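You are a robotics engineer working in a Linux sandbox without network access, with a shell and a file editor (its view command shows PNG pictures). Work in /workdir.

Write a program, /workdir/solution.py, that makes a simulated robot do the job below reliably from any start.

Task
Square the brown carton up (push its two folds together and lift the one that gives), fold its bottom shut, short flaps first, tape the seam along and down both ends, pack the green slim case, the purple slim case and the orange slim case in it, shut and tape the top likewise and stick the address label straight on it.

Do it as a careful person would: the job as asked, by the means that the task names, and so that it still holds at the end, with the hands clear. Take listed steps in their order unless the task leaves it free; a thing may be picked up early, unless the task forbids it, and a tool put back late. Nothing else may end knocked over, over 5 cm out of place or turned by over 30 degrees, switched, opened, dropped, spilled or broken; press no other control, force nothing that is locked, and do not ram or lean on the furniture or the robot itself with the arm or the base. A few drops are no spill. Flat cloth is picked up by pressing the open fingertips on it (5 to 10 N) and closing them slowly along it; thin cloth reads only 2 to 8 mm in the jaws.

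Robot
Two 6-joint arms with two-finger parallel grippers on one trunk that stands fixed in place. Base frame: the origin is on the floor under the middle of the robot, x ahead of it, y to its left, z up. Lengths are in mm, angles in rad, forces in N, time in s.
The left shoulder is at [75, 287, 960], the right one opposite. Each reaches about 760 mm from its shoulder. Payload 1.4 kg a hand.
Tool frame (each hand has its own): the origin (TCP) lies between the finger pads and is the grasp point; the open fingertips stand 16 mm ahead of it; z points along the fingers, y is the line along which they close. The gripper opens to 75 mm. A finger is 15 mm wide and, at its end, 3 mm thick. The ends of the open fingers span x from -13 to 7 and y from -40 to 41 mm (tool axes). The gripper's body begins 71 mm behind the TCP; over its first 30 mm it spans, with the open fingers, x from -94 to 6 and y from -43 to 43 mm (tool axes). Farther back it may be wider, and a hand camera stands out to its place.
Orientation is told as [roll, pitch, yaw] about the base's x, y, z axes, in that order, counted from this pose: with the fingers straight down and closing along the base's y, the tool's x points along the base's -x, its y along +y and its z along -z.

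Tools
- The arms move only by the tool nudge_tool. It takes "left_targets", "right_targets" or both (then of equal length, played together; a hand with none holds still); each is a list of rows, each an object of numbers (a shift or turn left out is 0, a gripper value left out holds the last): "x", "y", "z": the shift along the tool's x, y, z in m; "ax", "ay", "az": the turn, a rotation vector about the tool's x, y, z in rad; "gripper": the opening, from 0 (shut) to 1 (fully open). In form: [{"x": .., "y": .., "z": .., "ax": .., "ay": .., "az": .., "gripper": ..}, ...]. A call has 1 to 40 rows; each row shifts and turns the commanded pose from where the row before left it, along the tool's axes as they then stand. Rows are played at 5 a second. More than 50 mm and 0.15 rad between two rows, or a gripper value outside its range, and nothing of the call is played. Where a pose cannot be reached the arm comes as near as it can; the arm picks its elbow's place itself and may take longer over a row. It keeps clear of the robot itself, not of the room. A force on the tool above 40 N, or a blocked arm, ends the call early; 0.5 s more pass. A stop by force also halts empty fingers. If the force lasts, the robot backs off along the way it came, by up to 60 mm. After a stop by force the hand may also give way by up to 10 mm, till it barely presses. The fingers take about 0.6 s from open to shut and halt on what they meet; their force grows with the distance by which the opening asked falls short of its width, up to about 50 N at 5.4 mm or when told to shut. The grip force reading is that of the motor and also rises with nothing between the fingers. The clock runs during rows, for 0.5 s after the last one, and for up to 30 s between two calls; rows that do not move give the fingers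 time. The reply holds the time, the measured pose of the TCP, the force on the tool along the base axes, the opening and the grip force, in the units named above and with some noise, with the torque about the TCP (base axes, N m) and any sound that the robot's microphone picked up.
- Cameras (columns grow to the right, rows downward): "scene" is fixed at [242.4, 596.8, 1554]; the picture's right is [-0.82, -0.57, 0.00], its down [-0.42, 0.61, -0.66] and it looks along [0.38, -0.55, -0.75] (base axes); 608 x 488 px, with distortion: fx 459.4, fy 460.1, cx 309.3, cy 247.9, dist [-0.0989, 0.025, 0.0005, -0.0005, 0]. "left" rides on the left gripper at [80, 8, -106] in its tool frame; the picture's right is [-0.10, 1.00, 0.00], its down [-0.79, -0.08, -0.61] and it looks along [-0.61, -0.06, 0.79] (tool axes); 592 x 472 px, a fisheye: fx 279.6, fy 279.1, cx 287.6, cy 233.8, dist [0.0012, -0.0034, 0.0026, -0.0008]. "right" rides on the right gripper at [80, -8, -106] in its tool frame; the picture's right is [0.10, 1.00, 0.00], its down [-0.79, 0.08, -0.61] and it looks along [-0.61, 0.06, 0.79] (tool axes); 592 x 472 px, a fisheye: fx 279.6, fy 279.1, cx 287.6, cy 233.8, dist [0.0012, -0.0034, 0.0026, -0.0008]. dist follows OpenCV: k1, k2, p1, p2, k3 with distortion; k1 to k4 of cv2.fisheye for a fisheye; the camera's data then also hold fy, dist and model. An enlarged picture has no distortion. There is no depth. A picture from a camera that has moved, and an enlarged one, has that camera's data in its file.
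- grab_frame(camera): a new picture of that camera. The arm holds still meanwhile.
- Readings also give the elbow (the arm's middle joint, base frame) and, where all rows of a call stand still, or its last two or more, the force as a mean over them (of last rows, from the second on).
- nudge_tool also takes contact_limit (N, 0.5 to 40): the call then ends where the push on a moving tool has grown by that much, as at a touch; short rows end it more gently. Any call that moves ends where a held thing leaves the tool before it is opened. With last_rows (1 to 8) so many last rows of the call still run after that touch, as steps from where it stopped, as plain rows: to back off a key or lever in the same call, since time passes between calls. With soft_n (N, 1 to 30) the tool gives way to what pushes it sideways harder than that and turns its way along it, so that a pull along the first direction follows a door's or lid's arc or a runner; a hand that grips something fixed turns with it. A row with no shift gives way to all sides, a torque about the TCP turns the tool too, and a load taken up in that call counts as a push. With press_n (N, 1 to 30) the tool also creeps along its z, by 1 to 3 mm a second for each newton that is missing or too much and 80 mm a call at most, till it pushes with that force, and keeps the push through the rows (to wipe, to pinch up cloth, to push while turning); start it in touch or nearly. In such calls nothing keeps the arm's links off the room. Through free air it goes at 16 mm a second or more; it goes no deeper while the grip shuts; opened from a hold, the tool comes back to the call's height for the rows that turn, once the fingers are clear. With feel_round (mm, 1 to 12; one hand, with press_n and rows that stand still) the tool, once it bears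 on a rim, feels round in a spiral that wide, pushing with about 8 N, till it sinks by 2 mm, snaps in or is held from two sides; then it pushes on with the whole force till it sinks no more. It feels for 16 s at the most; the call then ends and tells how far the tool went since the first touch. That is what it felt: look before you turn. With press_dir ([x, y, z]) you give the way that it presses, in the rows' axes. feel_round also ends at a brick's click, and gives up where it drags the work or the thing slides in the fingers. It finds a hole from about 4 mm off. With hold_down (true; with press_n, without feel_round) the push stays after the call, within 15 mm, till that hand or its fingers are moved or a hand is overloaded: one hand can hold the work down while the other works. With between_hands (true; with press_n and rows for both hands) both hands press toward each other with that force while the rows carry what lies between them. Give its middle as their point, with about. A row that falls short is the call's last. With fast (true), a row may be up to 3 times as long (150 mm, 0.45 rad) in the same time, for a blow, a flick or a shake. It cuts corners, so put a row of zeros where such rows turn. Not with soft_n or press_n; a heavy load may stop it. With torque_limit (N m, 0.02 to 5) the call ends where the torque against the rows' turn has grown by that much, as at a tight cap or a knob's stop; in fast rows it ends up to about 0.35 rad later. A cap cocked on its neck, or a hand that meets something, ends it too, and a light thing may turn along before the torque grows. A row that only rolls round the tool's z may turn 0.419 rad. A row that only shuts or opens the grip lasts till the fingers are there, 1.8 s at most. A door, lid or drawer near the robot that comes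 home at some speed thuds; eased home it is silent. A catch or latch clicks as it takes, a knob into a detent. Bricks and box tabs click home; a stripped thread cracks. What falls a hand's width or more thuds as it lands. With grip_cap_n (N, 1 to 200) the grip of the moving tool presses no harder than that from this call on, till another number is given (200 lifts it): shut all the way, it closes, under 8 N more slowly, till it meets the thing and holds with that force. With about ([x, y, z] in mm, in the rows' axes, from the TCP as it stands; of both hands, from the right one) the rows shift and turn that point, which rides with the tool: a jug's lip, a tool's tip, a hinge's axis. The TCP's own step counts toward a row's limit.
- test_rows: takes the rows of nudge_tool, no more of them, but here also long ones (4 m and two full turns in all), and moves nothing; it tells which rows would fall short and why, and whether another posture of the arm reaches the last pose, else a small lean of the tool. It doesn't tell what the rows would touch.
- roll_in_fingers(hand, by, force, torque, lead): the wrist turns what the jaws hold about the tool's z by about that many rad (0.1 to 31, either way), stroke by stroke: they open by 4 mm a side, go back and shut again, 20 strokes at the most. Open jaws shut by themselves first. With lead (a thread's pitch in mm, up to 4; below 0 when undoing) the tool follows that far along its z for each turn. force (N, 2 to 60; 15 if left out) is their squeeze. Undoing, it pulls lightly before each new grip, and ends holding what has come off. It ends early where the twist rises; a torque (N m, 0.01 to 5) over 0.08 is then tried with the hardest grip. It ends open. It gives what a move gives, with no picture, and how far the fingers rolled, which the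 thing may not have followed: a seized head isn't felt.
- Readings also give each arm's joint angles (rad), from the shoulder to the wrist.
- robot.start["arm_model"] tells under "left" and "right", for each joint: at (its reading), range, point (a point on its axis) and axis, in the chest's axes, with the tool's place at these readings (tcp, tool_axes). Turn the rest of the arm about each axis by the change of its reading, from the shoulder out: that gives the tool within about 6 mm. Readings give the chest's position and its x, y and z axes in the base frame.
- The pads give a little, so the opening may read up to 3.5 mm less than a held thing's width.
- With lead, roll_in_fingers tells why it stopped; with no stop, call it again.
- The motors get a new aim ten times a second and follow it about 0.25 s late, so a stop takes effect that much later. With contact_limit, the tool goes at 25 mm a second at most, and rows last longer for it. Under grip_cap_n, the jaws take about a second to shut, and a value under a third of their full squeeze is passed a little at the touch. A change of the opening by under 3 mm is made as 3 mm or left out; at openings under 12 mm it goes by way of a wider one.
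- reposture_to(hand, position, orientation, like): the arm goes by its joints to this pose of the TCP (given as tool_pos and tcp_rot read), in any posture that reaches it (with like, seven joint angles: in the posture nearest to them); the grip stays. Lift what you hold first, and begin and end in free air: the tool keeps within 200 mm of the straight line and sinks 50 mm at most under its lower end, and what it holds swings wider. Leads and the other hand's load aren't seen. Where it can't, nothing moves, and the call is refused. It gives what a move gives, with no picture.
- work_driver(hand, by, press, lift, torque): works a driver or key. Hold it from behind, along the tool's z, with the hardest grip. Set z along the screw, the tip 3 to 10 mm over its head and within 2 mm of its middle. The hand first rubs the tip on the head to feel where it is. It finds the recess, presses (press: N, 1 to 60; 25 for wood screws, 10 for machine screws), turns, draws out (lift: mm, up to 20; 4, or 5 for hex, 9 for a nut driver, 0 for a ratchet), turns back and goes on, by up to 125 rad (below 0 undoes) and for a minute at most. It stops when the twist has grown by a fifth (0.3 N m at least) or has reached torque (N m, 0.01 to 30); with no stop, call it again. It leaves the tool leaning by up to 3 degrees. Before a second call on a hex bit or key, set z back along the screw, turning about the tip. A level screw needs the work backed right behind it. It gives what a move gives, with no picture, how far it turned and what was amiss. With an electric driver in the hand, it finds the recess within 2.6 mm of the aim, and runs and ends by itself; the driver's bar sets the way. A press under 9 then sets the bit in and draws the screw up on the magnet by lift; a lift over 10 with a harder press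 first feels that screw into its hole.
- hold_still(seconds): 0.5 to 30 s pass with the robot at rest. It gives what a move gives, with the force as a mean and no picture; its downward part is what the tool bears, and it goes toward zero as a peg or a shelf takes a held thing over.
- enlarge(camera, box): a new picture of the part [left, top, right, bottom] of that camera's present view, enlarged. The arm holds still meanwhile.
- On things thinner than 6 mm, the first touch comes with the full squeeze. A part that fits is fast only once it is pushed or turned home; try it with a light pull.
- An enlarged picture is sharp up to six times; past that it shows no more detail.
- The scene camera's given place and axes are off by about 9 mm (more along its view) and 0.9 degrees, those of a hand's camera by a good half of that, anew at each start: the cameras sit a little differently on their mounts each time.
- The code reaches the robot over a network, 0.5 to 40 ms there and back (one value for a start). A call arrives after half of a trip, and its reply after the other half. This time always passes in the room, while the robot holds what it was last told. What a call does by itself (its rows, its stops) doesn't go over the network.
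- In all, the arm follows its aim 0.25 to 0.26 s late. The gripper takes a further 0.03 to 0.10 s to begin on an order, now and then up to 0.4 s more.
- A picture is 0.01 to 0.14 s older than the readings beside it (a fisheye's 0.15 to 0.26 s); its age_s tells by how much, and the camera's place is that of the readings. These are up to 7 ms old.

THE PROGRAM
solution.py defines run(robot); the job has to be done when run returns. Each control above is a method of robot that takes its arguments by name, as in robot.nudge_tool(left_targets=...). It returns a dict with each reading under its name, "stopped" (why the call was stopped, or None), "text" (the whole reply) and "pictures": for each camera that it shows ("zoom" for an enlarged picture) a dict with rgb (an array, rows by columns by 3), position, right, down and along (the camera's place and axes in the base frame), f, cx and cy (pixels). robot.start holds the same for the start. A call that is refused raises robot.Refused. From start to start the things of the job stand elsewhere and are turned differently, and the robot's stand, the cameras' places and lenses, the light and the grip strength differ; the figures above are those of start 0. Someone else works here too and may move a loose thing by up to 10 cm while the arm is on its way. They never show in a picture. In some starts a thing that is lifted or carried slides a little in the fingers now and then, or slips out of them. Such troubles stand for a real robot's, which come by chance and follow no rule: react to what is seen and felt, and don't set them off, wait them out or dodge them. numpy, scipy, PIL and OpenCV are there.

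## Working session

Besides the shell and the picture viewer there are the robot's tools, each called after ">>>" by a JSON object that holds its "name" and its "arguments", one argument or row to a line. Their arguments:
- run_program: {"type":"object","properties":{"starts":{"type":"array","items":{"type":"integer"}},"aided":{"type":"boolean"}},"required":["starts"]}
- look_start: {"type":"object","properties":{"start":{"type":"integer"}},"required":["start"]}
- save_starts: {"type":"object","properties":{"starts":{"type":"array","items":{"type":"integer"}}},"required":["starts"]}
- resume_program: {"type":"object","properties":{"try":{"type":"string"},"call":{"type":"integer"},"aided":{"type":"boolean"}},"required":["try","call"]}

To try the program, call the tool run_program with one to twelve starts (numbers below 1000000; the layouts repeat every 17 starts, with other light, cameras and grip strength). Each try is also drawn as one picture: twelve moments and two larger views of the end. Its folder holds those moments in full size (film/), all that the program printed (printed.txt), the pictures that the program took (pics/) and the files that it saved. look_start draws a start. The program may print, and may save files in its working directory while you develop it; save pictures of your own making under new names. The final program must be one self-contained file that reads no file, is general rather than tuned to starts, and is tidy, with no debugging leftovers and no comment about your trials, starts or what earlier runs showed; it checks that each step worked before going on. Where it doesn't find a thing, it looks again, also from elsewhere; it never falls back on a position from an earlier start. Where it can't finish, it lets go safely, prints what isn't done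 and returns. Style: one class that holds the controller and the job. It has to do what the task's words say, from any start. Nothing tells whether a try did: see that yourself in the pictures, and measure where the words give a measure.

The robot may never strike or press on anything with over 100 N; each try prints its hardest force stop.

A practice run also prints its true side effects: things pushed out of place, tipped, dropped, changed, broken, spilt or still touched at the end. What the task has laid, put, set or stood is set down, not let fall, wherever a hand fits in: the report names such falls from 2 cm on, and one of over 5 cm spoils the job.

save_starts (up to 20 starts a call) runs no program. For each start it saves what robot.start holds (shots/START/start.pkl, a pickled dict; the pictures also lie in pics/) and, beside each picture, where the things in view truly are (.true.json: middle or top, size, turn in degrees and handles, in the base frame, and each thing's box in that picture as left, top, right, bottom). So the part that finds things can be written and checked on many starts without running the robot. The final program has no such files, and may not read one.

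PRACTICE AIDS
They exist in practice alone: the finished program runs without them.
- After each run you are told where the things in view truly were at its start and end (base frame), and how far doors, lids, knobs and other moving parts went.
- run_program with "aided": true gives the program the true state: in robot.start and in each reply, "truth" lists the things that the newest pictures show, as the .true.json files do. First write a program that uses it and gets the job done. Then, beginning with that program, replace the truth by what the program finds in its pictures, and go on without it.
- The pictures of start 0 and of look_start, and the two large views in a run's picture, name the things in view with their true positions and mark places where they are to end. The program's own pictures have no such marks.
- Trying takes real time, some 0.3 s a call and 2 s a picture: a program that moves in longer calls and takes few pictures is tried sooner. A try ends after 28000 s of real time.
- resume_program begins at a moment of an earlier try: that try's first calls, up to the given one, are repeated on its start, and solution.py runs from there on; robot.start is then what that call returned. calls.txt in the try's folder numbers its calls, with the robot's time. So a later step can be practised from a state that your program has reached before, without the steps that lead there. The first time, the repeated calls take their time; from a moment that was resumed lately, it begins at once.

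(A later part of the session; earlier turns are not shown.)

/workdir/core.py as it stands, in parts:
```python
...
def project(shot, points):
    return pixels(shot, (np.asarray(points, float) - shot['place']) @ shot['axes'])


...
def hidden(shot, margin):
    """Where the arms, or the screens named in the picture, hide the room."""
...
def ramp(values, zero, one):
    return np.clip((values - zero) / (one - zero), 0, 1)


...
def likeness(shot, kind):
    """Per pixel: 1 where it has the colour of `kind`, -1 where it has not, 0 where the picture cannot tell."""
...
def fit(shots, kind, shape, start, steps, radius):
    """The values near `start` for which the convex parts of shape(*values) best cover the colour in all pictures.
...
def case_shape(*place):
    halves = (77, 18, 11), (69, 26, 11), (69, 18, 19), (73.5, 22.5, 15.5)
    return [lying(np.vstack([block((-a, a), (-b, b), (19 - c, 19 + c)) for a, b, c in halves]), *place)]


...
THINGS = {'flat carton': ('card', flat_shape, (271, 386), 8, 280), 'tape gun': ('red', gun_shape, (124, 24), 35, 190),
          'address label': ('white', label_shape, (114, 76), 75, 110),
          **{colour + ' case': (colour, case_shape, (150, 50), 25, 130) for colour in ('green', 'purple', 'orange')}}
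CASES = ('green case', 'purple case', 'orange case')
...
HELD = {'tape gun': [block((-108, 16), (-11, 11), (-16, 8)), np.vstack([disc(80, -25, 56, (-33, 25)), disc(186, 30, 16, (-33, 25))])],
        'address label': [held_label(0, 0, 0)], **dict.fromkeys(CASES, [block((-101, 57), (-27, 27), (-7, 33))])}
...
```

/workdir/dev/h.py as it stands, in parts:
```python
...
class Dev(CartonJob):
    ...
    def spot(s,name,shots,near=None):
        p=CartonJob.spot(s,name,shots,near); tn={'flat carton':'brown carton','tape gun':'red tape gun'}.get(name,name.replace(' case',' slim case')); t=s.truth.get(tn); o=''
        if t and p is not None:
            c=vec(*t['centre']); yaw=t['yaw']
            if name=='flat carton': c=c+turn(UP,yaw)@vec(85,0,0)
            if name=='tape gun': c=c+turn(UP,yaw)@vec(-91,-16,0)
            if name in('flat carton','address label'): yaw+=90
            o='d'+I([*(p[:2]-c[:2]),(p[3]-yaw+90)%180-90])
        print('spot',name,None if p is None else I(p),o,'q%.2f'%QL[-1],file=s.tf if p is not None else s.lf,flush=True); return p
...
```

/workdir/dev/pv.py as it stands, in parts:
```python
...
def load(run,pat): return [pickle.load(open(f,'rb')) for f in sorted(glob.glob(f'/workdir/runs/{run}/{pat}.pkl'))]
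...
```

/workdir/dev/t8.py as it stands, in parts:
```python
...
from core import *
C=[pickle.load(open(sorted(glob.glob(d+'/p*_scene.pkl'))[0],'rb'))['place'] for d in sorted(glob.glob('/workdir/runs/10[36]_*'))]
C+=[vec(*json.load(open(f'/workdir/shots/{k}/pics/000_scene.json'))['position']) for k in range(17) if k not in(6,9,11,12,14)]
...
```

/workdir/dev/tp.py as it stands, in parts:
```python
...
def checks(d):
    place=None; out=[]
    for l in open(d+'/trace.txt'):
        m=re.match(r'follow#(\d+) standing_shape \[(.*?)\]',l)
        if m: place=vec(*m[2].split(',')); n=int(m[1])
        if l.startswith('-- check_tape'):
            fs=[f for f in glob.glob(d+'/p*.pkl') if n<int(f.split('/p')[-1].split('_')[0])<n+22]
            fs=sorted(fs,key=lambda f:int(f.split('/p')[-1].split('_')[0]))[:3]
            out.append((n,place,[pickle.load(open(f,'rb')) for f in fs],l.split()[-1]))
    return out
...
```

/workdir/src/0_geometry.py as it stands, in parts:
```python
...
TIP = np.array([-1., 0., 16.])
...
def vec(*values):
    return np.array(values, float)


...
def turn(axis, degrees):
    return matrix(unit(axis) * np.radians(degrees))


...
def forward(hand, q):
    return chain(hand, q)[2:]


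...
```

View /tmp/a.png

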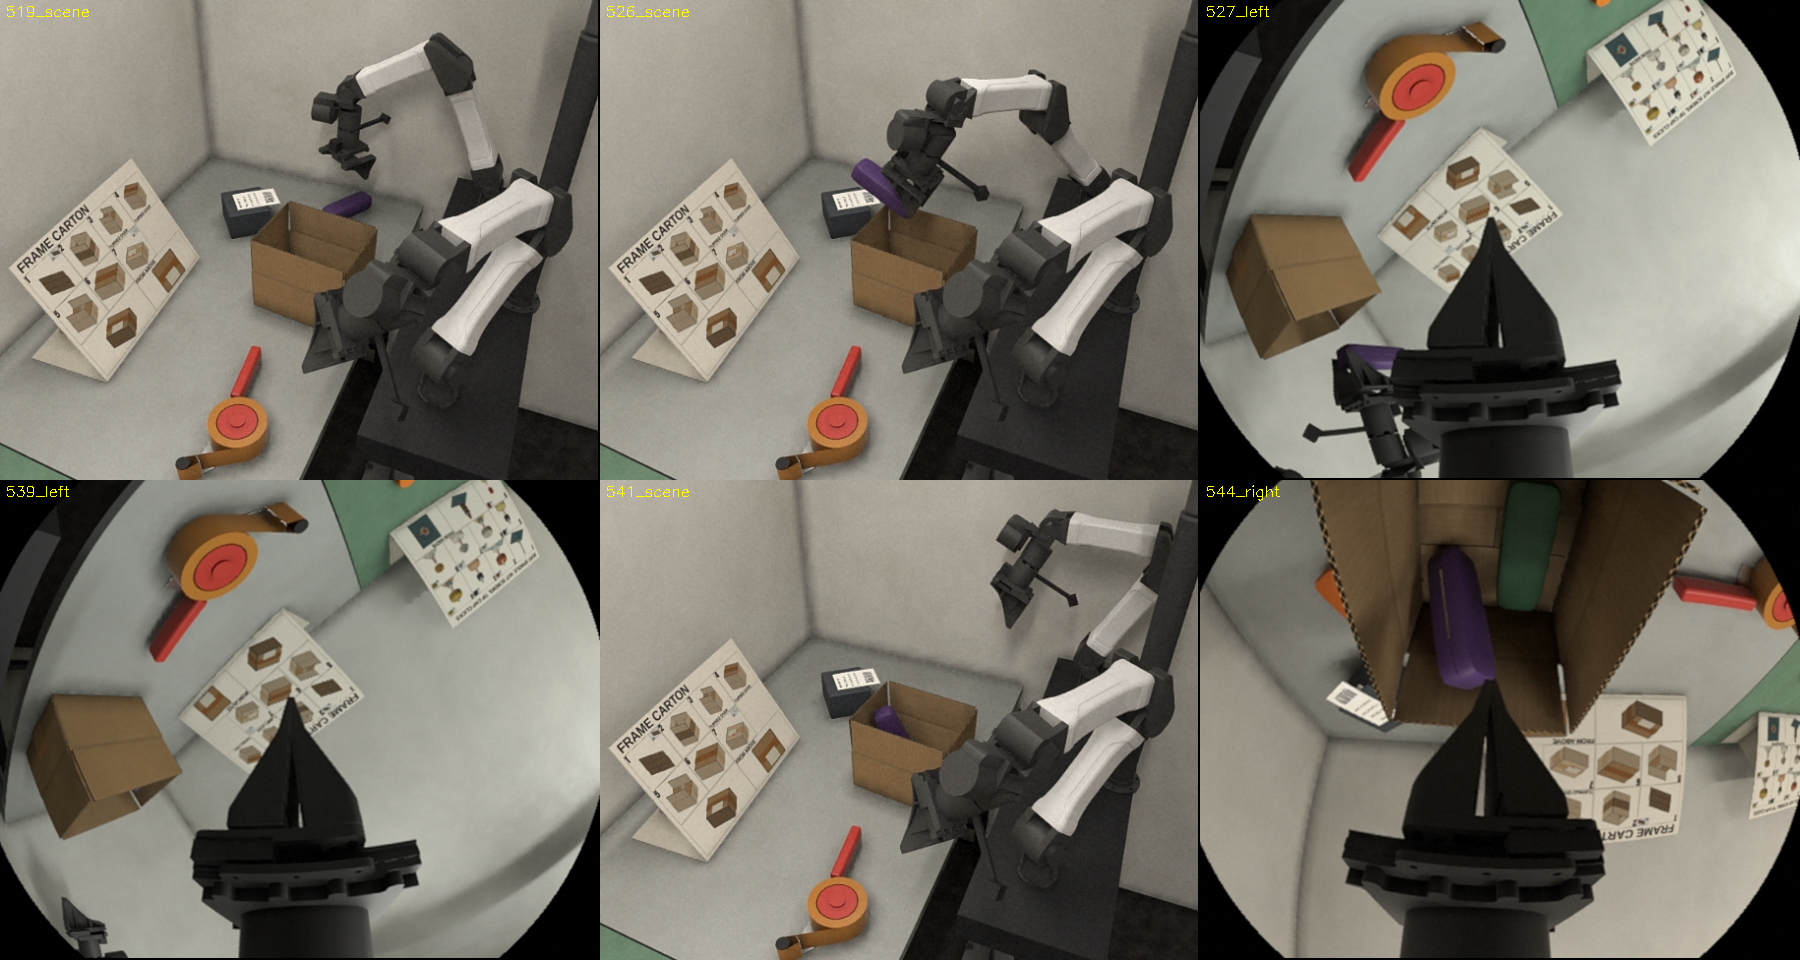

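View /tmp/b.png

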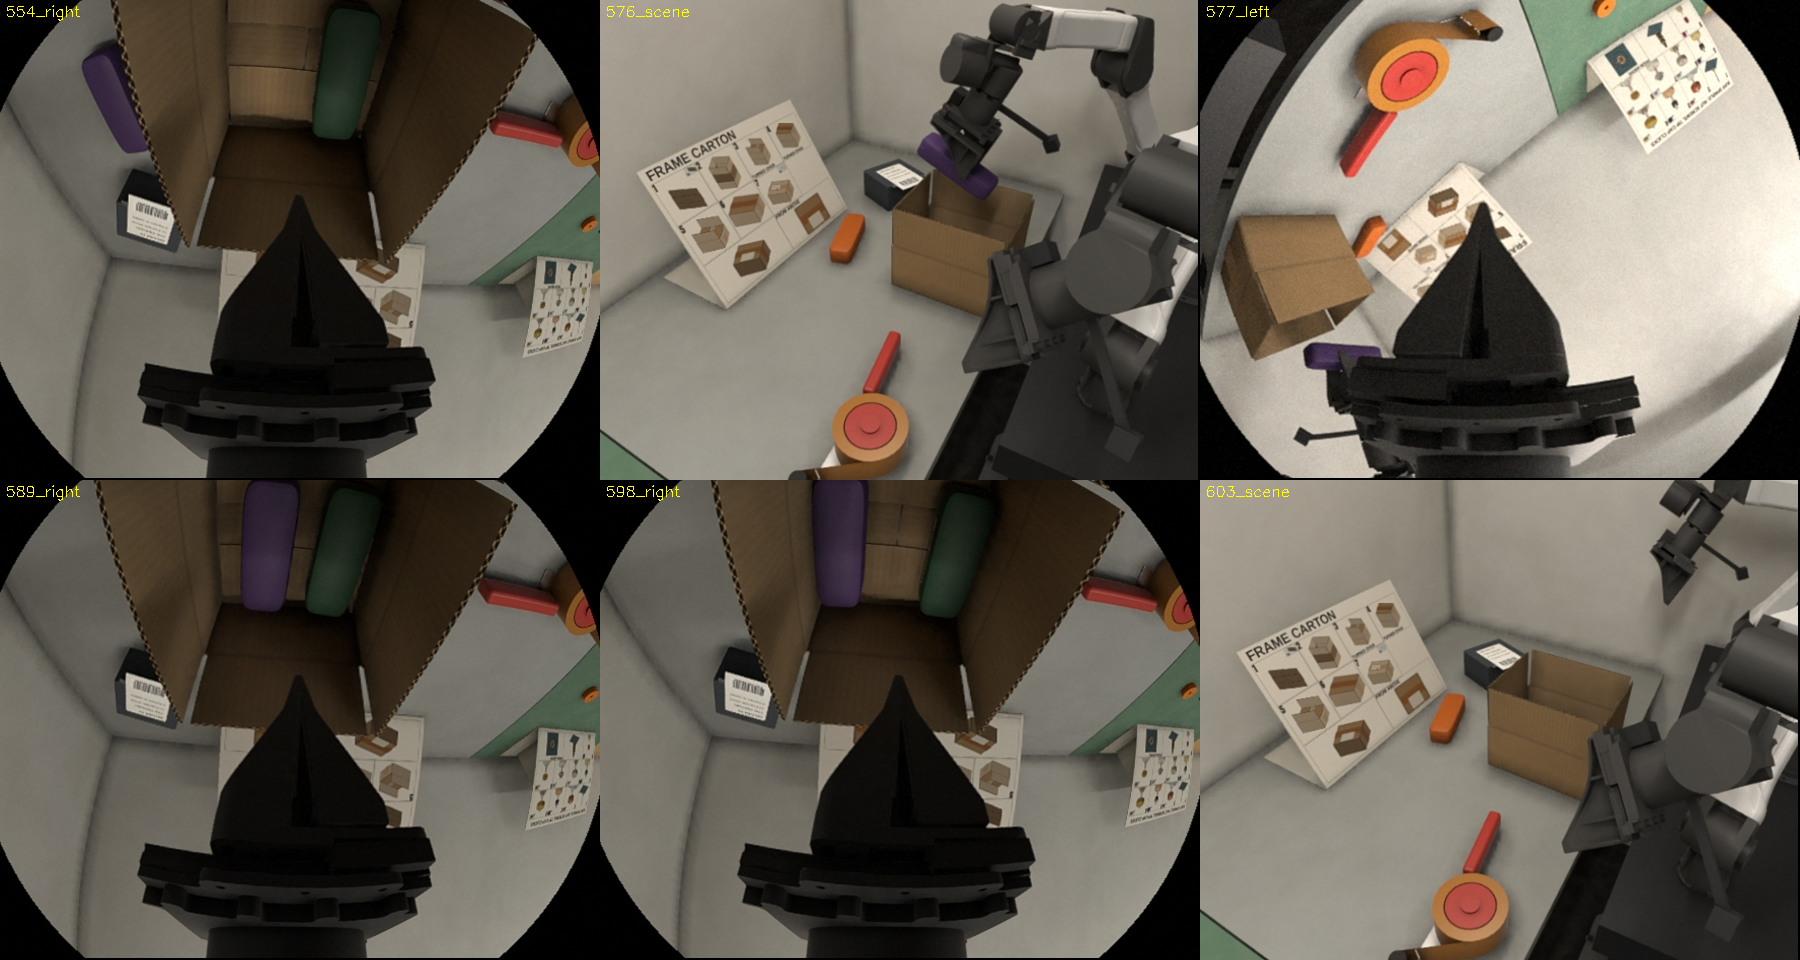

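```bash
cd /workdir; python3 - <<'E'
import cv2,numpy as np
def c(f,x0,y0,w,h,s):
    return cv2.resize(cv2.imread(f)[y0:y0+h,x0:x0+w],None,fx=s,fy=s,interpolation=cv2.INTER_CUBIC)
P='runs/124_start97/pics/';Q='runs/124_start100/pics/'
a=np.hstack([c(P+'526_scene.png',220,80,200,200,3),c(P+'527_left.png',0,260,200,200,3),c(P+'518_right.png',96,30,400,400,1.5)])
b=np.hstack([c(Q+'576_scene.png',270,70,200,200,3),c(Q+'577_left.png',0,260,200,200,3),c(Q+'568_right.png',96,30,400,400,1.5)])
cv2.imwrite('/tmp/a.png',np.vstack([a,b]))
E
sed -n 150,230p src/2_shapes.py; cat src/5_find.py | head -150
```

```text
def tube_shape(x, y, z, angle, lower, lean, left, right):
    """The carton lying on a short wall, open toward the robot, its long walls leaning to the left by `lean`."""
    foot, ahead, v = axes_of((x, y, z, angle))
    u = UP * cos(lean) + v * sin(lean)
    return carton_panels(foot + 113 * u, u, v, -ahead, (0, 0, left, right), (lower,) * 4)


def standing_shape(x, y, z, angle, lower, *upper):
    """The carton with its axis upright, z being the height of its walls' middle."""
    middle, u, v = axes_of((x, y, z, angle))
    return carton_panels(middle, u, v, UP, upper, (lower,) * 4)


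def case_shape(*place):
    halves = (77, 18, 11), (69, 26, 11), (69, 18, 19), (73.5, 22.5, 15.5)
    return [lying(np.vstack([block((-a, a), (-b, b), (19 - c, 19 + c)) for a, b, c in halves]), *place)]


def gun_shape(*place):
    """The tape gun's red parts, handle and hub; its origin is under the handle's middle and it heads for its roller."""
    return [lying(block((-62, 62), (-11, 11), (17, 41)), *place), lying(disc(126, 25, 37, (55, 57)), *place)]


def label_shape(*place):
    return [lying(block((-57, 57), (-38, 38), (75,)), *place)]


def held_label(aside, along, twist):
    """The label as it droops from the fingers, in the tool's frame."""
    return block((-38, 38), (0,), (-15, 99)) @ (turn(Y, twist) @ turn(X, -9)).T + TIP + (aside, 0, along)


# Colour, shape, size and height of the patch to search for, and the radius that holds the thing.
THINGS = {'flat carton': ('card', flat_shape, (271, 386), 8, 280), 'tape gun': ('red', gun_shape, (124, 24), 35, 190),
          'address label': ('white', label_shape, (114, 76), 75, 110),
          **{colour + ' case': (colour, case_shape, (150, 50), 25, 130) for colour in ('green', 'purple', 'orange')}}
CASES = ('green case', 'purple case', 'orange case')
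# The corners of the boxes that hold each thing, in its own frame.
BOXES = {'carton': [((-114, -89, -137), (114, 89, 137))], 'address label': [((-57, -60, 0), (86, 60, 80))],
         'tape gun': [((-62, -12, 0), (70, 12, 42)), ((70, -50, 0), (245, 80, 58))],
         **dict.fromkeys(CASES, [((-77, -26, 0), (77, 26, 38))])}
OPEN, SHUT = (0, 0, 0, 0), (90, 90, 90, 90)
TUBE_STEPS, STANDING_STEPS = (30, 30, 0, 5, 0, 5, 5, 5), (20, 20, 0, 4, 0, 0, 0, 4, 4)


def leftover(shots, kind, parts, radius):
    """How much of the colour shows just outside these parts, as a share of what shows inside."""
    outside = inside = 0
    for shot in shots:
        view = window(shot, kind, np.vstack(parts).mean(0), radius)
        mask = outline(view, parts)
        rim = cv2.dilate(mask, np.ones((41, 41))) - cv2.dilate(mask, np.ones((7, 7)))
        outside += (view[0][rim > 0] > .5).sum()
        inside += (view[0][mask > 0] > .5).sum()
    return outside / max(inside, 1)


def tape_shown(shots, top, u, v):
    """For the near end, the seam and the far end: how much warmer or shinier than the card beside it each seen bit is."""
    faces = (-u, -UP, (12, 26, 40)), (UP, u, range(-100, 101, 20)), (u, -UP, (12, 26, 40))
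    shown = [{} for _ in faces]
    for shot in shots:
        colours = cv2.split(np.log(cv2.blur(shot['rgb'], (3, 3)) + np.float32(3)) - np.float32(shot['table']))
        free = np.float32(~hidden(shot, 3))
        for bits, (out, along, places) in zip(shown, faces):
            for place in places:
                centre = top + 113.5 * u * (out @ u) + along * place
                grids = [plane(centre + aside * v, along, v, 3, 10, 2) for aside in (0, 48, -48)]
                middle, *sides = (vec(*(np.median(sample(shot, image, grid)) for image in colours), sample(shot, free, grid).mean())
                                  for grid in grids)
                sides = [side for side in sides if side[3] > .8 and side[0] - side[2] > .15]
                if sides and middle[3] > .8 and unit(shot['place'] - centre) @ out > .2 + .4 * out[2]:
                    red, green, blue, _ = middle - np.mean(sides, 0)
                    bits[place] = max(bits.get(place, -1), red + max(-blue, red - green))
    return [np.array(list(bits.values())) for bits in shown]


# How the fingers' sloping edge meets each flap as it folds: the flap's angle, the offset along its hinge, the edge's
# rise, swing and roll, the flap's distance from the fingertips, and the downward force.
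FOLDS = {'far': ((0, -10, 11, 15, 10, 34, 9), (12, -10, 11, 15, 10, 32, 9), (45, -10, 11, 15, 10, 26, 7),
                 (75, -10, 14, 15, 10, 22, 5), (90, -10, 32, 13, 9, 22, 5), (120, -10, 47, 9, 6, 22, 5)),

    # ---- Finding things ----

    def looks(self, cameras=CAMERAS):
        return [self.look(camera) for camera in cameras]

    def search(self, see, cameras=CAMERAS, shots=None):
        """What `see` makes of these cameras' pictures. While that is None, their hands look from elsewhere."""
        found = see(shots or self.looks(cameras))
        if found is not None or 'scene' not in cameras:
            return found
        free = [hand for hand in HANDS if hand in cameras]
        before = {hand: self.aim[hand] for hand in free}
        self.retreat(*free)
        above = {hand: self.aim[hand] for hand in free}
        for degrees in LOOKOUTS[:len(free) + 1]:
            if found is None:
                self.move(**{hand: self.posture(hand, degrees, None) for hand in free}, by_joints=True, rest=2)
                found = see(self.looks(cameras))
        self.together(above, by_joints=True)
        self.together(before)
        return found

    def spot(self, name, shots, near=None):
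        """Place and heading of a thing on the table, or None if these pictures do not show it."""
        kind, shape, size, height, radius = THINGS[name]
        shots = [dict(shot, screens=shot['screens'] + self.screens) for shot in shots]
        centre, reach = (vec(500, 100, 0), 560) if near is None else (vec(*near[:2], 0), radius + 110)
        guess = sweep(shots, kind, size, centre + UP * (self.table + height), reach) - (0, 0, height, 0)
        flips = (0,) if shape is not gun_shape else (0, 180) if near is None else (180 * (cos(guess[3] - near[3]) < 0),)
        starts = [guess + (0, 0, 0, flip) for flip in flips] + [near] * (shape is gun_shape and near is not None)
        fits = [fit(shots, kind, shape, start, (6, 6, 2, 3), radius) for start in starts]
        fits = [(place, quality, leftover(shots, kind, shape(*place), radius)) for place, quality in fits]
        place, quality, left = max(fits, key=lambda found: found[1] - found[2])
        plain = quality > .5 if kind in ('card', 'red') else quality > (.35 if kind == 'white' else .5) and left < .3
        return place if plain and abs(place[2] - self.table) < 25 else None

    def find(self, name, cameras=CAMERAS, shots=None):
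        """Where a thing lies now. It is sought where it lay before, and then all over the table."""

        def see(pictures):
            found = self.spot(name, pictures, self.places.get(name))
            return self.spot(name, pictures) if found is None and name in self.places else found

        place = self.search(see, cameras, shots)
        self.require(place is not None, f'the {name} was not found')
        self.places[name] = place
        return place

    def retreat(self, *hands, height=300):
        """Lifts these hands straight up till they pass over all that stands on the table."""
        for hand in hands:
            self.aim_here(hand)
        low = {hand: self.table + height - self.point(hand)[2] for hand in hands}
        if any(rise > 0 for rise in low.values()):
            self.move(**{hand: shifted(self.aim[hand], UP * rise) for hand, rise in low.items() if rise > 0})

    def come_to(self, find, hover):
        """Takes the hands to hover(place) and looks again, till the thing is still where they went."""
        place = find()
        for _ in range(4):
            self.move(**hover(place), by_joints=True, rest=2)
            earlier, place = place, find()
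            if length(place[:2] - earlier[:2]) < 15:
                return place
        raise RuntimeError('a thing kept moving')

    def match(self, shape, guesses, steps, shots):
        """The values of the carton's shape near one of the guesses, or None if the pictures show no such shape."""
        fits = [fit(shots, 'card', shape, guess, steps, 290) for guess in guesses]
        fits = [(values, quality, leftover(shots, 'card', shape(*values), 290)) for values, quality in fits]
        values, quality, left = max(fits, key=lambda found: found[1] - 2 * found[2])
        if quality < .85 - .05 * len(self.packed) or left > .06:
            return None
        self.screens = shape(*values)
        return values

    def follow(self, shape, guesses, steps, cameras=CAMERAS):
        values = self.search(lambda shots: self.match(shape, guesses, steps, shots), cameras)
        self.require(values is not None, 'the carton is not as it should be')
        return values
```

View /tmp/a.png

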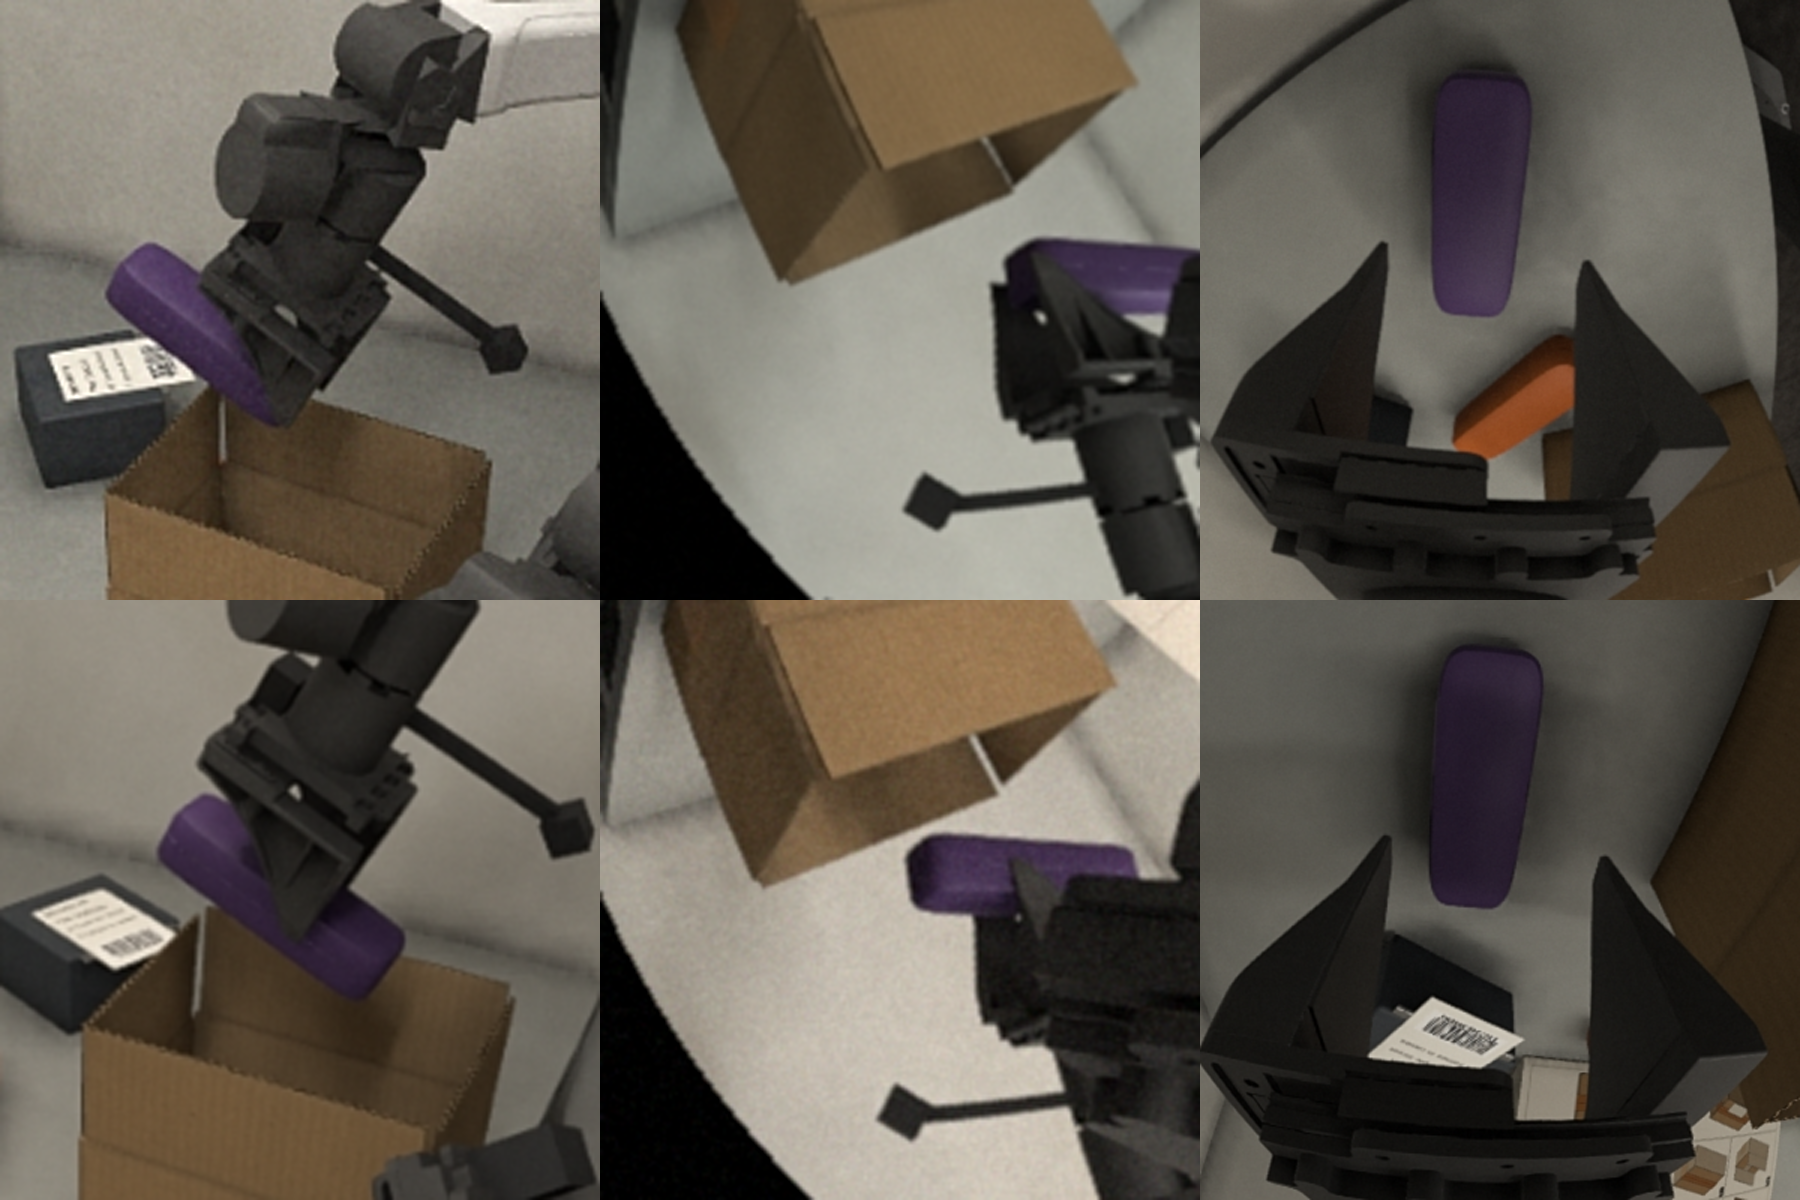

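```bash
cd /workdir; grep -n "HELD\|^TIP\|WEIGHTS" src/*.py | head; grep -n "def label_in_fingers" -A14 src/91_label.py; grep -n "def leaned" -A8 src/0_geometry.py; grep -n "def hidden" -A25 src/1_vision.py; cat > /tmp/t1.py <<'E'
import sys,glob,pickle,os
sys.path.insert(0,'/workdir'); 
from core import *
def held_case(along,deep,pitch):
    return case_shape(0,0,-19,0)[0]@turn(Y,pitch).T+TIP+(along,0,deep)
for d in sorted(glob.glob('/workdir/runs/122_start*')):
    tr=open(d+'/trace.txt').read()
    fs=sorted(glob.glob(d+'/p*_scene.pkl'))
    for f in fs:
        s=pickle.load(open(f,'rb'))
        n=int(os.path.basename(f)[1:].split('_')[0])
        q,o=s['arms']['right']; p,R=forward('right',q)
        if not(33<o<58) or not os.path.exists(f'{d}/p{n+1:03d}_left.pkl') or os.path.exists(f'{d}/p{n-1:03d}_right.pkl'): continue
        l=pickle.load(open(f'{d}/p{n+1:03d}_left.pkl','rb'))
        out=[]
        for name in CASES:
            v,ql=max((fit([s,l],THINGS[name][0],lambda *v:[held_case(*v)@R.T+p],(a,-3,0),(10,4,5),130) for a in(-22,-60)),key=lambda x:x[1])
            if ql>0.2:
                t=s['truth'].get(name.replace(' case',' slim case'))
                out.append((name,v.round(),round(float(ql),2),None if not t else ((vec(*t['centre'])-p)@R-TIP).round()))
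        print(d[-2:],n,round(o),out,flush=True)
E
python3 /tmp/t1.py
```

```text
src/0_geometry.py:31:TIP = np.array([-1., 0., 16.])
src/2_shapes.py:241:HELD = {'tape gun': [block((-108, 16), (-11, 11), (-16, 8)), np.vstack([disc(80, -25, 56, (-33, 25)), disc(186, 30, 16, (-33, 25))])],
src/2_shapes.py:244:WEIGHTS = {'tape gun': (4.3, vec(75, -15, 0)), **dict.fromkeys(CASES, (.6, vec(-22, 0, 12)))}
src/4_motion.py:62:        weight, centre = WEIGHTS.get(self.held[hand], (0., ZERO))
src/4_motion.py:260:        shot['screens'] = [part @ R.T + p for hand, (p, R) in poses.items() for part in HELD.get(self.held[hand], ())]
37:    def label_in_fingers(self):
38-        """How far the label is shifted and twisted in the fingers."""
39-        p, R = forward('right', self.joints('right'))
40-
41-        def see(shots):
42-            shots = [dict(shot, screens=[]) for shot in shots]
43-            sits, quality = fit(shots, 'white', lambda *sits: [held_label(*sits) @ R.T + p], ZERO, (4, 4, 3), 110)
44-            return sits if quality > .55 else None
45-
46-        sits = self.search(see, ('scene', 'left'))
47-        if sits is None:
48-            self.held['right'] = None
49-            raise RuntimeError('the label is not in the fingers')
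50-        return sits
51-
77:def leaned(x, top=ZERO):
78-    """Tool axes with the fingers down and x along `x`, then the wrist leaned toward `top` by its length in degrees."""
79-    x = unit(x)
80-    return matrix(np.radians(cross(UP, top))) @ np.column_stack([x, cross(-UP, x), -UP])
81-
82-
83-def shifted(aim, by=ZERO, **changes):
84-    return aim._replace(**{'p': aim.p + by, 'grip': None, **changes})
85-
74:def hidden(shot, margin):
75-    """Where the arms, or the screens named in the picture, hide the room."""
76-    mask = np.zeros(shot['rgb'].shape[:2], np.uint8)
77-    parts = [part for hand, (q, opening) in shot['arms'].items()
78-             for part in robot_parts(hand, q, opening)[:9 if hand == shot['camera'] else None]]
79-    for part in parts + shot.get('screens', []):
80-        local = (part - shot['place']) @ shot['axes']
81-        local = local[local[:, 2] > .1 * np.linalg.norm(local, axis=1)]
82-        if len(local) > 2:
83-            cv2.fillConvexPoly(mask, cv2.convexHull(pixels(shot, local).astype(np.int32)), 1)
84-    return cv2.dilate(mask, np.ones((2 * margin + 1,) * 2, np.uint8)) > 0
85-
86-
87-def features(shot):
88-    """Rays and descriptors of the picture's landmarks."""
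89-    grey = cv2.resize(cv2.cvtColor(shot['rgb'], cv2.COLOR_RGB2GRAY), None, fx=2, fy=2, interpolation=cv2.INTER_CUBIC)
90-    free = cv2.resize((~hidden(shot, 20)).astype(np.uint8), None, fx=2, fy=2, interpolation=cv2.INTER_NEAREST)
91-    points, looks = cv2.SIFT_create(1500, contrastThreshold=.02, enable_precise_upscale=True).detectAndCompute(grey, free)
92-    if len(points) < 2:
93-        return np.tile(UP, (2, 1)), np.zeros((2, 128), np.float32)
94-    return rays(shot, np.array([point.pt for point in points]) / 2 - .25), np.sqrt(looks / looks.sum(1, keepdims=True))
95-
96-
97-def matches(a, b):
98-    """Index pairs of the landmarks that two pictures share."""
99-    alike = a['looks'] @ b['looks'].T
68 478 51 []
68 516 51 []
68 586 51 []
69 459 51 []
69 496 51 []
69 559 51 []
70 522 51 []
70 555 51 []
70 622 51 []
71 459 51 []
71 492 51 []
71 559 51 []
72 483 52 []
72 537 51 []
72 600 51 []
73 614 52 []
73 654 51 []
73 724 52 []
75 449 52 []
75 487 51 []
75 532 51 []
77 460 52 []
77 498 51 []
77 546 51 []
78 452 51 []
78 527 51 []
78 594 51 []
80 527 52 []
80 563 52 []
80 633 51 []
81 480 52 []
81 513 51 []
84 500 51 []
84 534 51 []
84 597 51 []
```

```bash
cd /workdir; sed -n 236,246p src/2_shapes.py; cat > /tmp/t2.py <<'E'
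import sys,glob,pickle,os
sys.path.insert(0,'/workdir'); 
from core import *
def held_case(along,deep,pitch):
    return case_shape(0,0,-19,0)[0]@turn(Y,pitch).T+TIP+(along,0,deep)
d='/workdir/runs/122_start68';n=478
s=pickle.load(open(f'{d}/p{n}_scene.pkl','rb'));l=pickle.load(open(f'{d}/p{n+1}_left.pkl','rb'))
q,o=s['arms']['right']; p,R=forward('right',q)
print(len(s['screens']),s['where'])
ims=[]
for x in s,l:
    im=x['rgb'][:,:,::-1].copy(); im[hidden(x,3)]//=2; im[hidden(x,3),0]+=60
    for pt in project(x,held_case(-22,-3,0)@R.T+p): cv2.circle(im,tuple(pt.astype(int)),1,(0,255,255),-1)
    ims.append(cv2.resize(im[:470,:590],None,fx=1.5,fy=1.5))
cv2.imwrite('/tmp/a.png',np.hstack(ims))
for name in CASES:
    print(fit([s,l],THINGS[name][0],lambda *v:[held_case(*v)@R.T+p],(-22,-3,0),(10,4,5),130))
E
python3 /tmp/t2.py
```

```text
                   (90, 40, 14, 0, 8, 18, 6))}
SKID, HEEL = unit((-45, 0, -49)), vec(-5, 0, 16)
# The tape gun in the left hand: its roller and its hub.
ROLLER, HUB = vec(186.5, 34.5, 0), disc(80, -25, 37, (-31,))
# The convex parts of each held thing, in the tool's frame.
HELD = {'tape gun': [block((-108, 16), (-11, 11), (-16, 8)), np.vstack([disc(80, -25, 56, (-33, 25)), disc(186, 30, 16, (-33, 25))])],
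        'address label': [held_label(0, 0, 0)], **dict.fromkeys(CASES, [block((-101, 57), (-27, 27), (-7, 33))])}
# The weight of each held thing, and its centre in the tool's frame.
WEIGHTS = {'tape gun': (4.3, vec(75, -15, 0)), **dict.fromkeys(CASES, (.6, vec(-22, 0, 12)))}
1 looks:853<search:857<follow:927<find_carton:1176
(array([-22.,  -3.,   0.]), np.float64(0.0))
(array([-22.,  -3.,   0.]), np.float64(0.0))
(array([-22.,  -3.,   0.]), np.float64(0.0))
```

View /tmp/a.png

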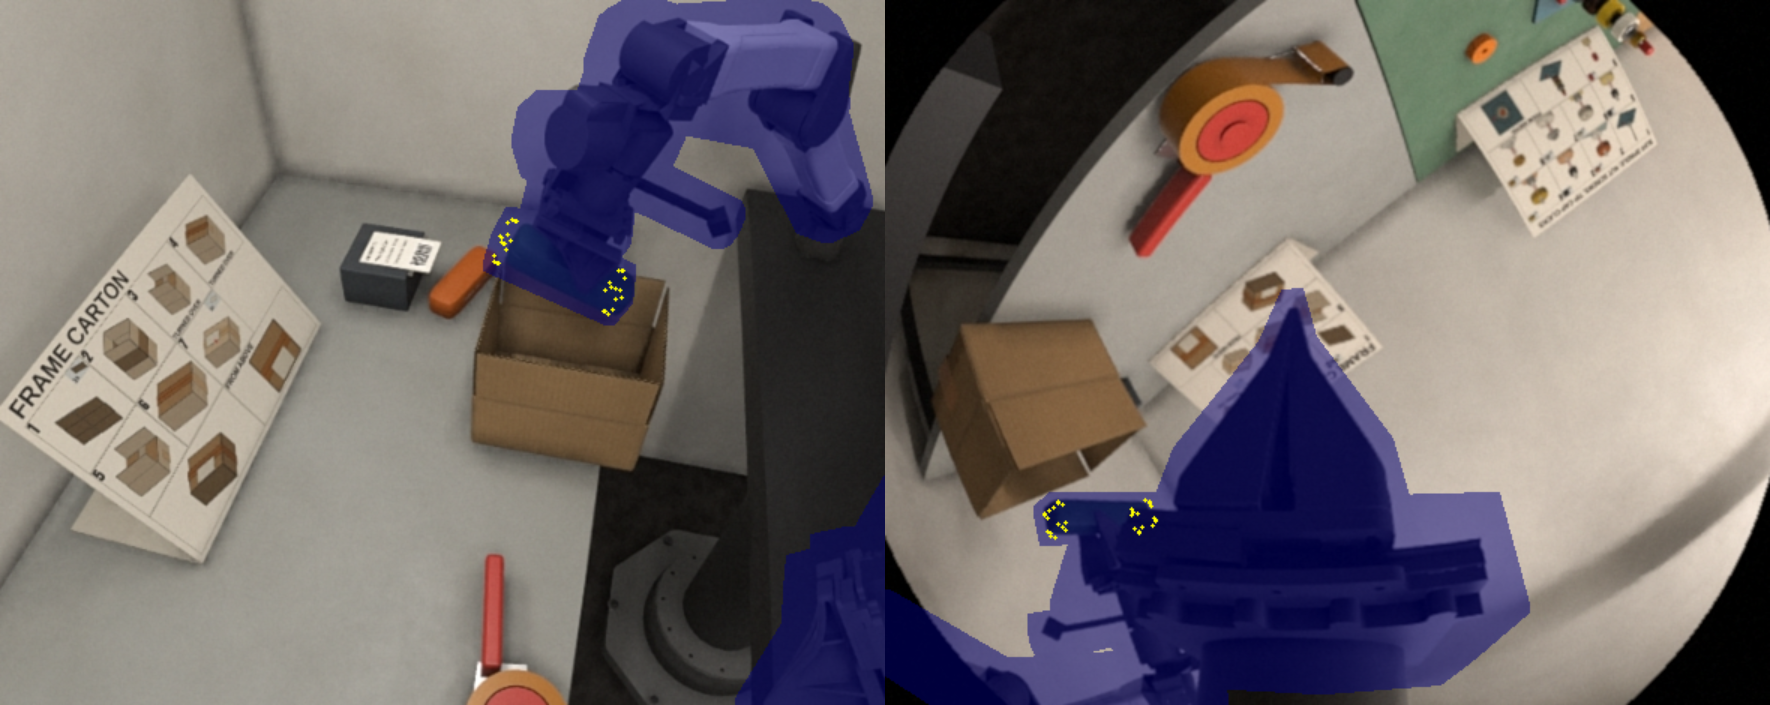

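```bash
cd /workdir; sed -i 's/        out=\[\]/        out=[]; s["screens"]=[]; l["screens"]=[]/' /tmp/t1.py; python3 /tmp/t1.py
```

```text
68 478 51 [('green case', array([-13.,  -6.,  -2.]), 0.71, array([-21.,   1.,  -5.]))]
68 516 51 [('purple case', array([-14.,  -6.,  -2.]), 0.72, array([-23.,   1.,  -4.]))]
68 586 51 [('orange case', array([-23.,  -4.,  -2.]), 0.2, array([-25.,   1.,  -5.]))]
69 459 51 [('green case', array([-28.,  -6.,  -6.]), 0.89, array([-26.,  -7.,  -2.]))]
69 496 51 [('purple case', array([-26.,  -5.,  -3.]), 0.89, array([-25.,  -6.,  -4.]))]
69 559 51 []
70 522 51 [('green case', array([-15.,  -0.,  -4.]), 0.72, array([-12.,  13.,  -8.]))]
70 555 51 [('purple case', array([-20.,   0.,  -5.]), 0.75, array([-17.,  14.,  -6.]))]
70 622 51 []
71 459 51 [('green case', array([-18.,  -1.,   0.]), 0.73, array([-24.,   2.,   0.]))]
71 492 51 [('purple case', array([-20.,  -1.,   0.]), 0.81, array([-26.,   2.,   1.]))]
71 559 51 []
72 483 52 [('green case', array([-24.,  -5.,  -2.]), 0.85, array([-23.,   0.,  -4.]))]
72 537 51 [('purple case', array([-21.,  -2.,  -1.]), 0.86, array([-22.,   0.,  -2.]))]
72 600 51 []
73 614 52 [('green case', array([-23.,  -1.,   0.]), 0.85, array([-28.,  -2.,  -0.]))]
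73 654 51 [('purple case', array([-23.,   0.,   0.]), 0.83, array([-29.,  -2.,   2.]))]
73 724 52 []
75 449 52 [('green case', array([-20.,  -5.,  -1.]), 0.83, array([-26.,  -0.,  -9.]))]
75 487 51 [('purple case', array([-19.,  -3.,  -1.]), 0.84, array([-27.,   0.,  -8.]))]
75 532 51 [('orange case', array([-23.,  -1.,  -2.]), 0.35, array([-26.,  -0.,  -5.]))]
77 460 52 [('green case', array([-13.,  -7.,  -4.]), 0.85, array([-26.,   4.,  -7.]))]
77 498 51 [('purple case', array([-13.,  -2.,  -2.]), 0.87, array([-27.,   4.,  -3.]))]
77 546 51 []
78 452 51 [('green case', array([-17.,  -4.,  -1.]), 0.84, array([-21.,   9.,  -4.]))]
78 527 51 [('purple case', array([-16.,  -6.,  -1.]), 0.88, array([-20.,   9.,  -6.]))]
78 594 51 []
80 527 52 [('green case', array([-29., -13.,  -5.]), 0.62, array([-33., -15.,  -3.])), ('purple case', array([-24., -62.,  21.]), 0.45, array([  42., -372.,  232.]))]
80 563 52 [('purple case', array([-24.,  -8.,  -1.]), 0.66, array([-33., -15.,   0.]))]
80 633 51 []
81 480 52 [('green case', array([-20.,  -1.,   0.]), 0.84, array([-16.,  -7., -11.]))]
81 513 51 [('purple case', array([-20.,   6.,   3.]), 0.88, array([-17.,  -7.,  -5.]))]
84 500 51 [('green case', array([-21.,  -3.,  -0.]), 0.68, array([-19., -13.,  -8.]))]
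84 534 51 [('purple case', array([-19.,   1.,   1.]), 0.68, array([-17., -13.,  -5.]))]
84 597 51 []
```

```bash
cd /workdir; cat > /tmp/t2.py <<'E'
import sys,glob,pickle,os
sys.path.insert(0,'/workdir'); 
from core import *
ims=[]
for d,n in(('69',559),('70',622),('72',600),('78',594)):
    s=pickle.load(open(f'/workdir/runs/122_start{d}/p{n}_scene.pkl','rb')); s['screens']=[]
    q,o=s['arms']['right']; p,R=forward('right',q)
    x,y=project(s,p[None])[0].astype(int)
    im=s['rgb'][:,:,::-1]; L=cv2.cvtColor(((likeness(s,'orange')+1)*127).astype(np.uint8),cv2.COLOR_GRAY2BGR)
    ims.append(np.vstack([cv2.resize(i[y-60:y+60,x-75:x+75],None,fx=3,fy=3) for i in(im,L)]))
cv2.imwrite('/tmp/a.png',np.hstack(ims))
E
python3 /tmp/t2.py; for k in 68 69 70 71 72 73 75 77 78 80 81 84; do echo $k $(grep '^CK.*set_upright' runs/122_start$k/log.txt | cut -c1-30); done
```

```text
68 CK 422 set_upright TRUE [390,2
69 CK 426 set_upright TRUE [390,9
70 CK 488 set_upright TRUE [370,2
71 CK 426 set_upright TRUE [382,2
72 CK 429 set_upright TRUE [390,1
73 CK 559 set_upright TRUE [389,4
75 CK 415 set_upright TRUE [394,1
77 CK 429 set_upright TRUE [406,2
78 CK 421 set_upright TRUE [382,2
80 CK 466 set_upright TRUE [403,3
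81 CK 423 set_upright TRUE [380,4
84 CK 442 set_upright TRUE [411,2
```

View /tmp/a.png

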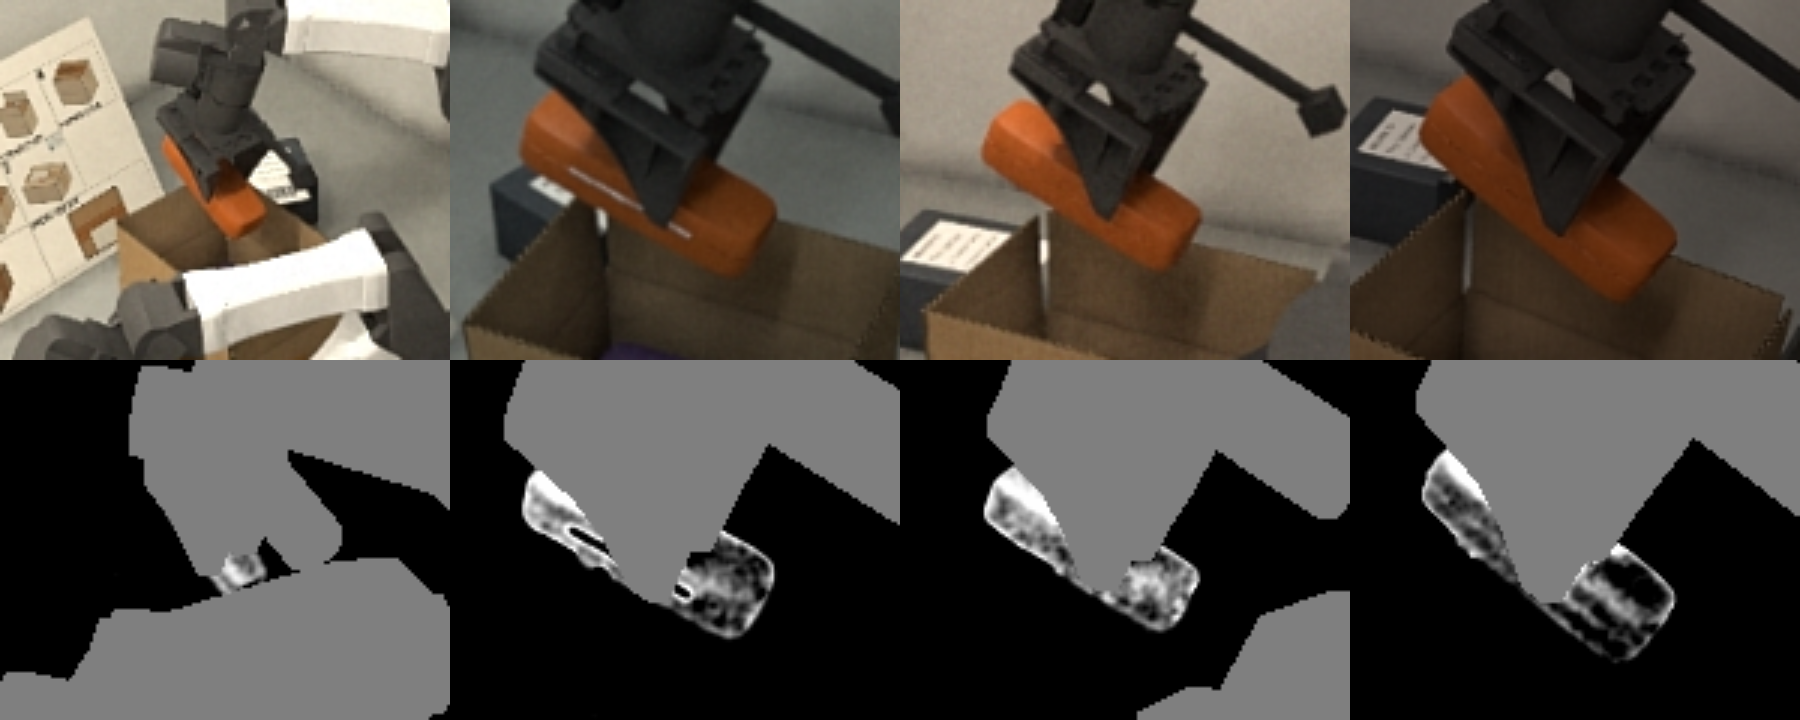

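```bash
cd /workdir; cat > /tmp/t3.py <<'E'
import sys,glob,pickle,os
sys.path.insert(0,'/workdir'); 
from core import *
tiles=[]
for d,n in(('69',559),('70',622),('72',600),('78',594),('80',633),('84',597),('77',546),('73',724)):
  for m,c in((n,'scene'),(n+1,'left')):
    s=pickle.load(open(f'/workdir/runs/122_start{d}/p{m}_{c}.pkl','rb')); s['screens']=[]
    raw = cv2.GaussianBlur(s['rgb'].astype(np.float32), (0, 0), .8)
    red, green, blue = np.moveaxis(np.log(raw + 3) - s['table'], 2, 0)
    a,b=red-green,green-blue
    q,o=s['arms']['right']; p,R=forward('right',q)
    M=np.zeros(a.shape,np.uint8); cv2.fillConvexPoly(M,cv2.convexHull(project(s,HELD['orange case'][0]@R.T+p).astype(np.int32)),1)
    sel=(M>0)&(a>.5)&~hidden(s,3)
    rest=(cv2.dilate(M,np.ones((9,9)))==0)&(b>.5)&(a>.1)&~hidden(s,3)
    print(d,c,sel.sum(),np.percentile(a[sel],(10,50,90)).round(2) if sel.sum() else 0,np.percentile(b[sel],(10,50,90)).round(2) if sel.sum() else 0,'rest a',np.percentile(a[rest],(50,90,99)).round(2),'b',np.percentile(b[rest],(50,90,99)).round(2))
    L=ramp(a,.3,.5)*ramp(a-.6*np.minimum(b,.85),.1,.25)*ramp(b,.15,.3)
    L0=ramp(a,.3,.5)*ramp(a-.6*b,.1,.25)*ramp(b,.15,.3)
    tiles.append(cv2.resize((np.dstack([L0,L0,L])*255).astype(np.uint8),(450,360)))
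cv2.imwrite('/tmp/a.png',np.vstack([np.hstack(tiles[i:i+4]) for i in range(0,16,4)]))
E
python3 /tmp/t3.py
```

```text
69 scene 160 [0.57 0.63 0.67] [0.61 0.74 0.85] rest a [0.39 0.5  0.77] b [0.65 0.94 1.39]
69 left 453 [0.59 0.65 0.69] [0.61 0.79 0.95] rest a [0.38 0.44 0.82] b [0.67 0.78 0.9 ]
70 scene 1161 [0.56 0.65 0.67] [0.55 0.8  0.91] rest a [0.37 0.42 0.83] b [0.52 0.55 0.58]
70 left 866 [0.56 0.63 0.68] [0.52 0.72 0.87] rest a [0.39 0.53 0.82] b [0.64 0.74 1.  ]
72 scene 1069 [0.56 0.65 0.68] [0.56 0.77 0.88] rest a [0.39 0.44 0.65] b [0.63 0.71 0.92]
72 left 685 [0.6  0.65 0.69] [0.6  0.76 0.89] rest a [0.39 0.52 0.77] b [0.64 0.75 1.11]
78 scene 1511 [0.6  0.68 0.7 ] [0.66 0.89 1.01] rest a [0.41 0.43 0.58] b [0.54 0.59 0.64]
78 left 808 [0.61 0.68 0.72] [0.6  0.81 0.97] rest a [0.42 0.51 0.8 ] b [0.75 1.15 1.5 ]
80 scene 973 [0.55 0.64 0.67] [0.51 0.8  0.94] rest a [0.41 0.43 0.99] b [0.52 0.57 0.59]
80 left 386 [0.6  0.67 0.75] [0.64 0.88 1.1 ] rest a [0.39 0.45 0.72] b [0.65 0.76 0.8 ]
84 scene 1905 [0.61 0.66 0.68] [0.66 0.81 0.89] rest a [0.38 0.42 0.64] b [0.54 0.57 0.59]
84 left 558 [0.59 0.64 0.7 ] [0.57 0.75 0.88] rest a [0.39 0.51 0.72] b [0.64 0.75 1.08]
77 scene 1435 [0.59 0.68 0.69] [0.6  0.84 0.93] rest a [0.41 0.43 0.45] b [0.52 0.56 0.59]
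77 left 752 [0.61 0.66 0.68] [0.62 0.78 0.85] rest a [0.4  0.49 0.73] b [0.73 1.07 1.36]
73 scene 330 [0.57 0.65 0.68] [0.54 0.79 0.95] rest a [0.53 0.56 0.67] b [0.78 0.9  1.15]
73 left 467 [0.6  0.65 0.68] [0.62 0.8  0.97] rest a [0.38 0.44 0.68] b [0.65 0.74 0.82]
```

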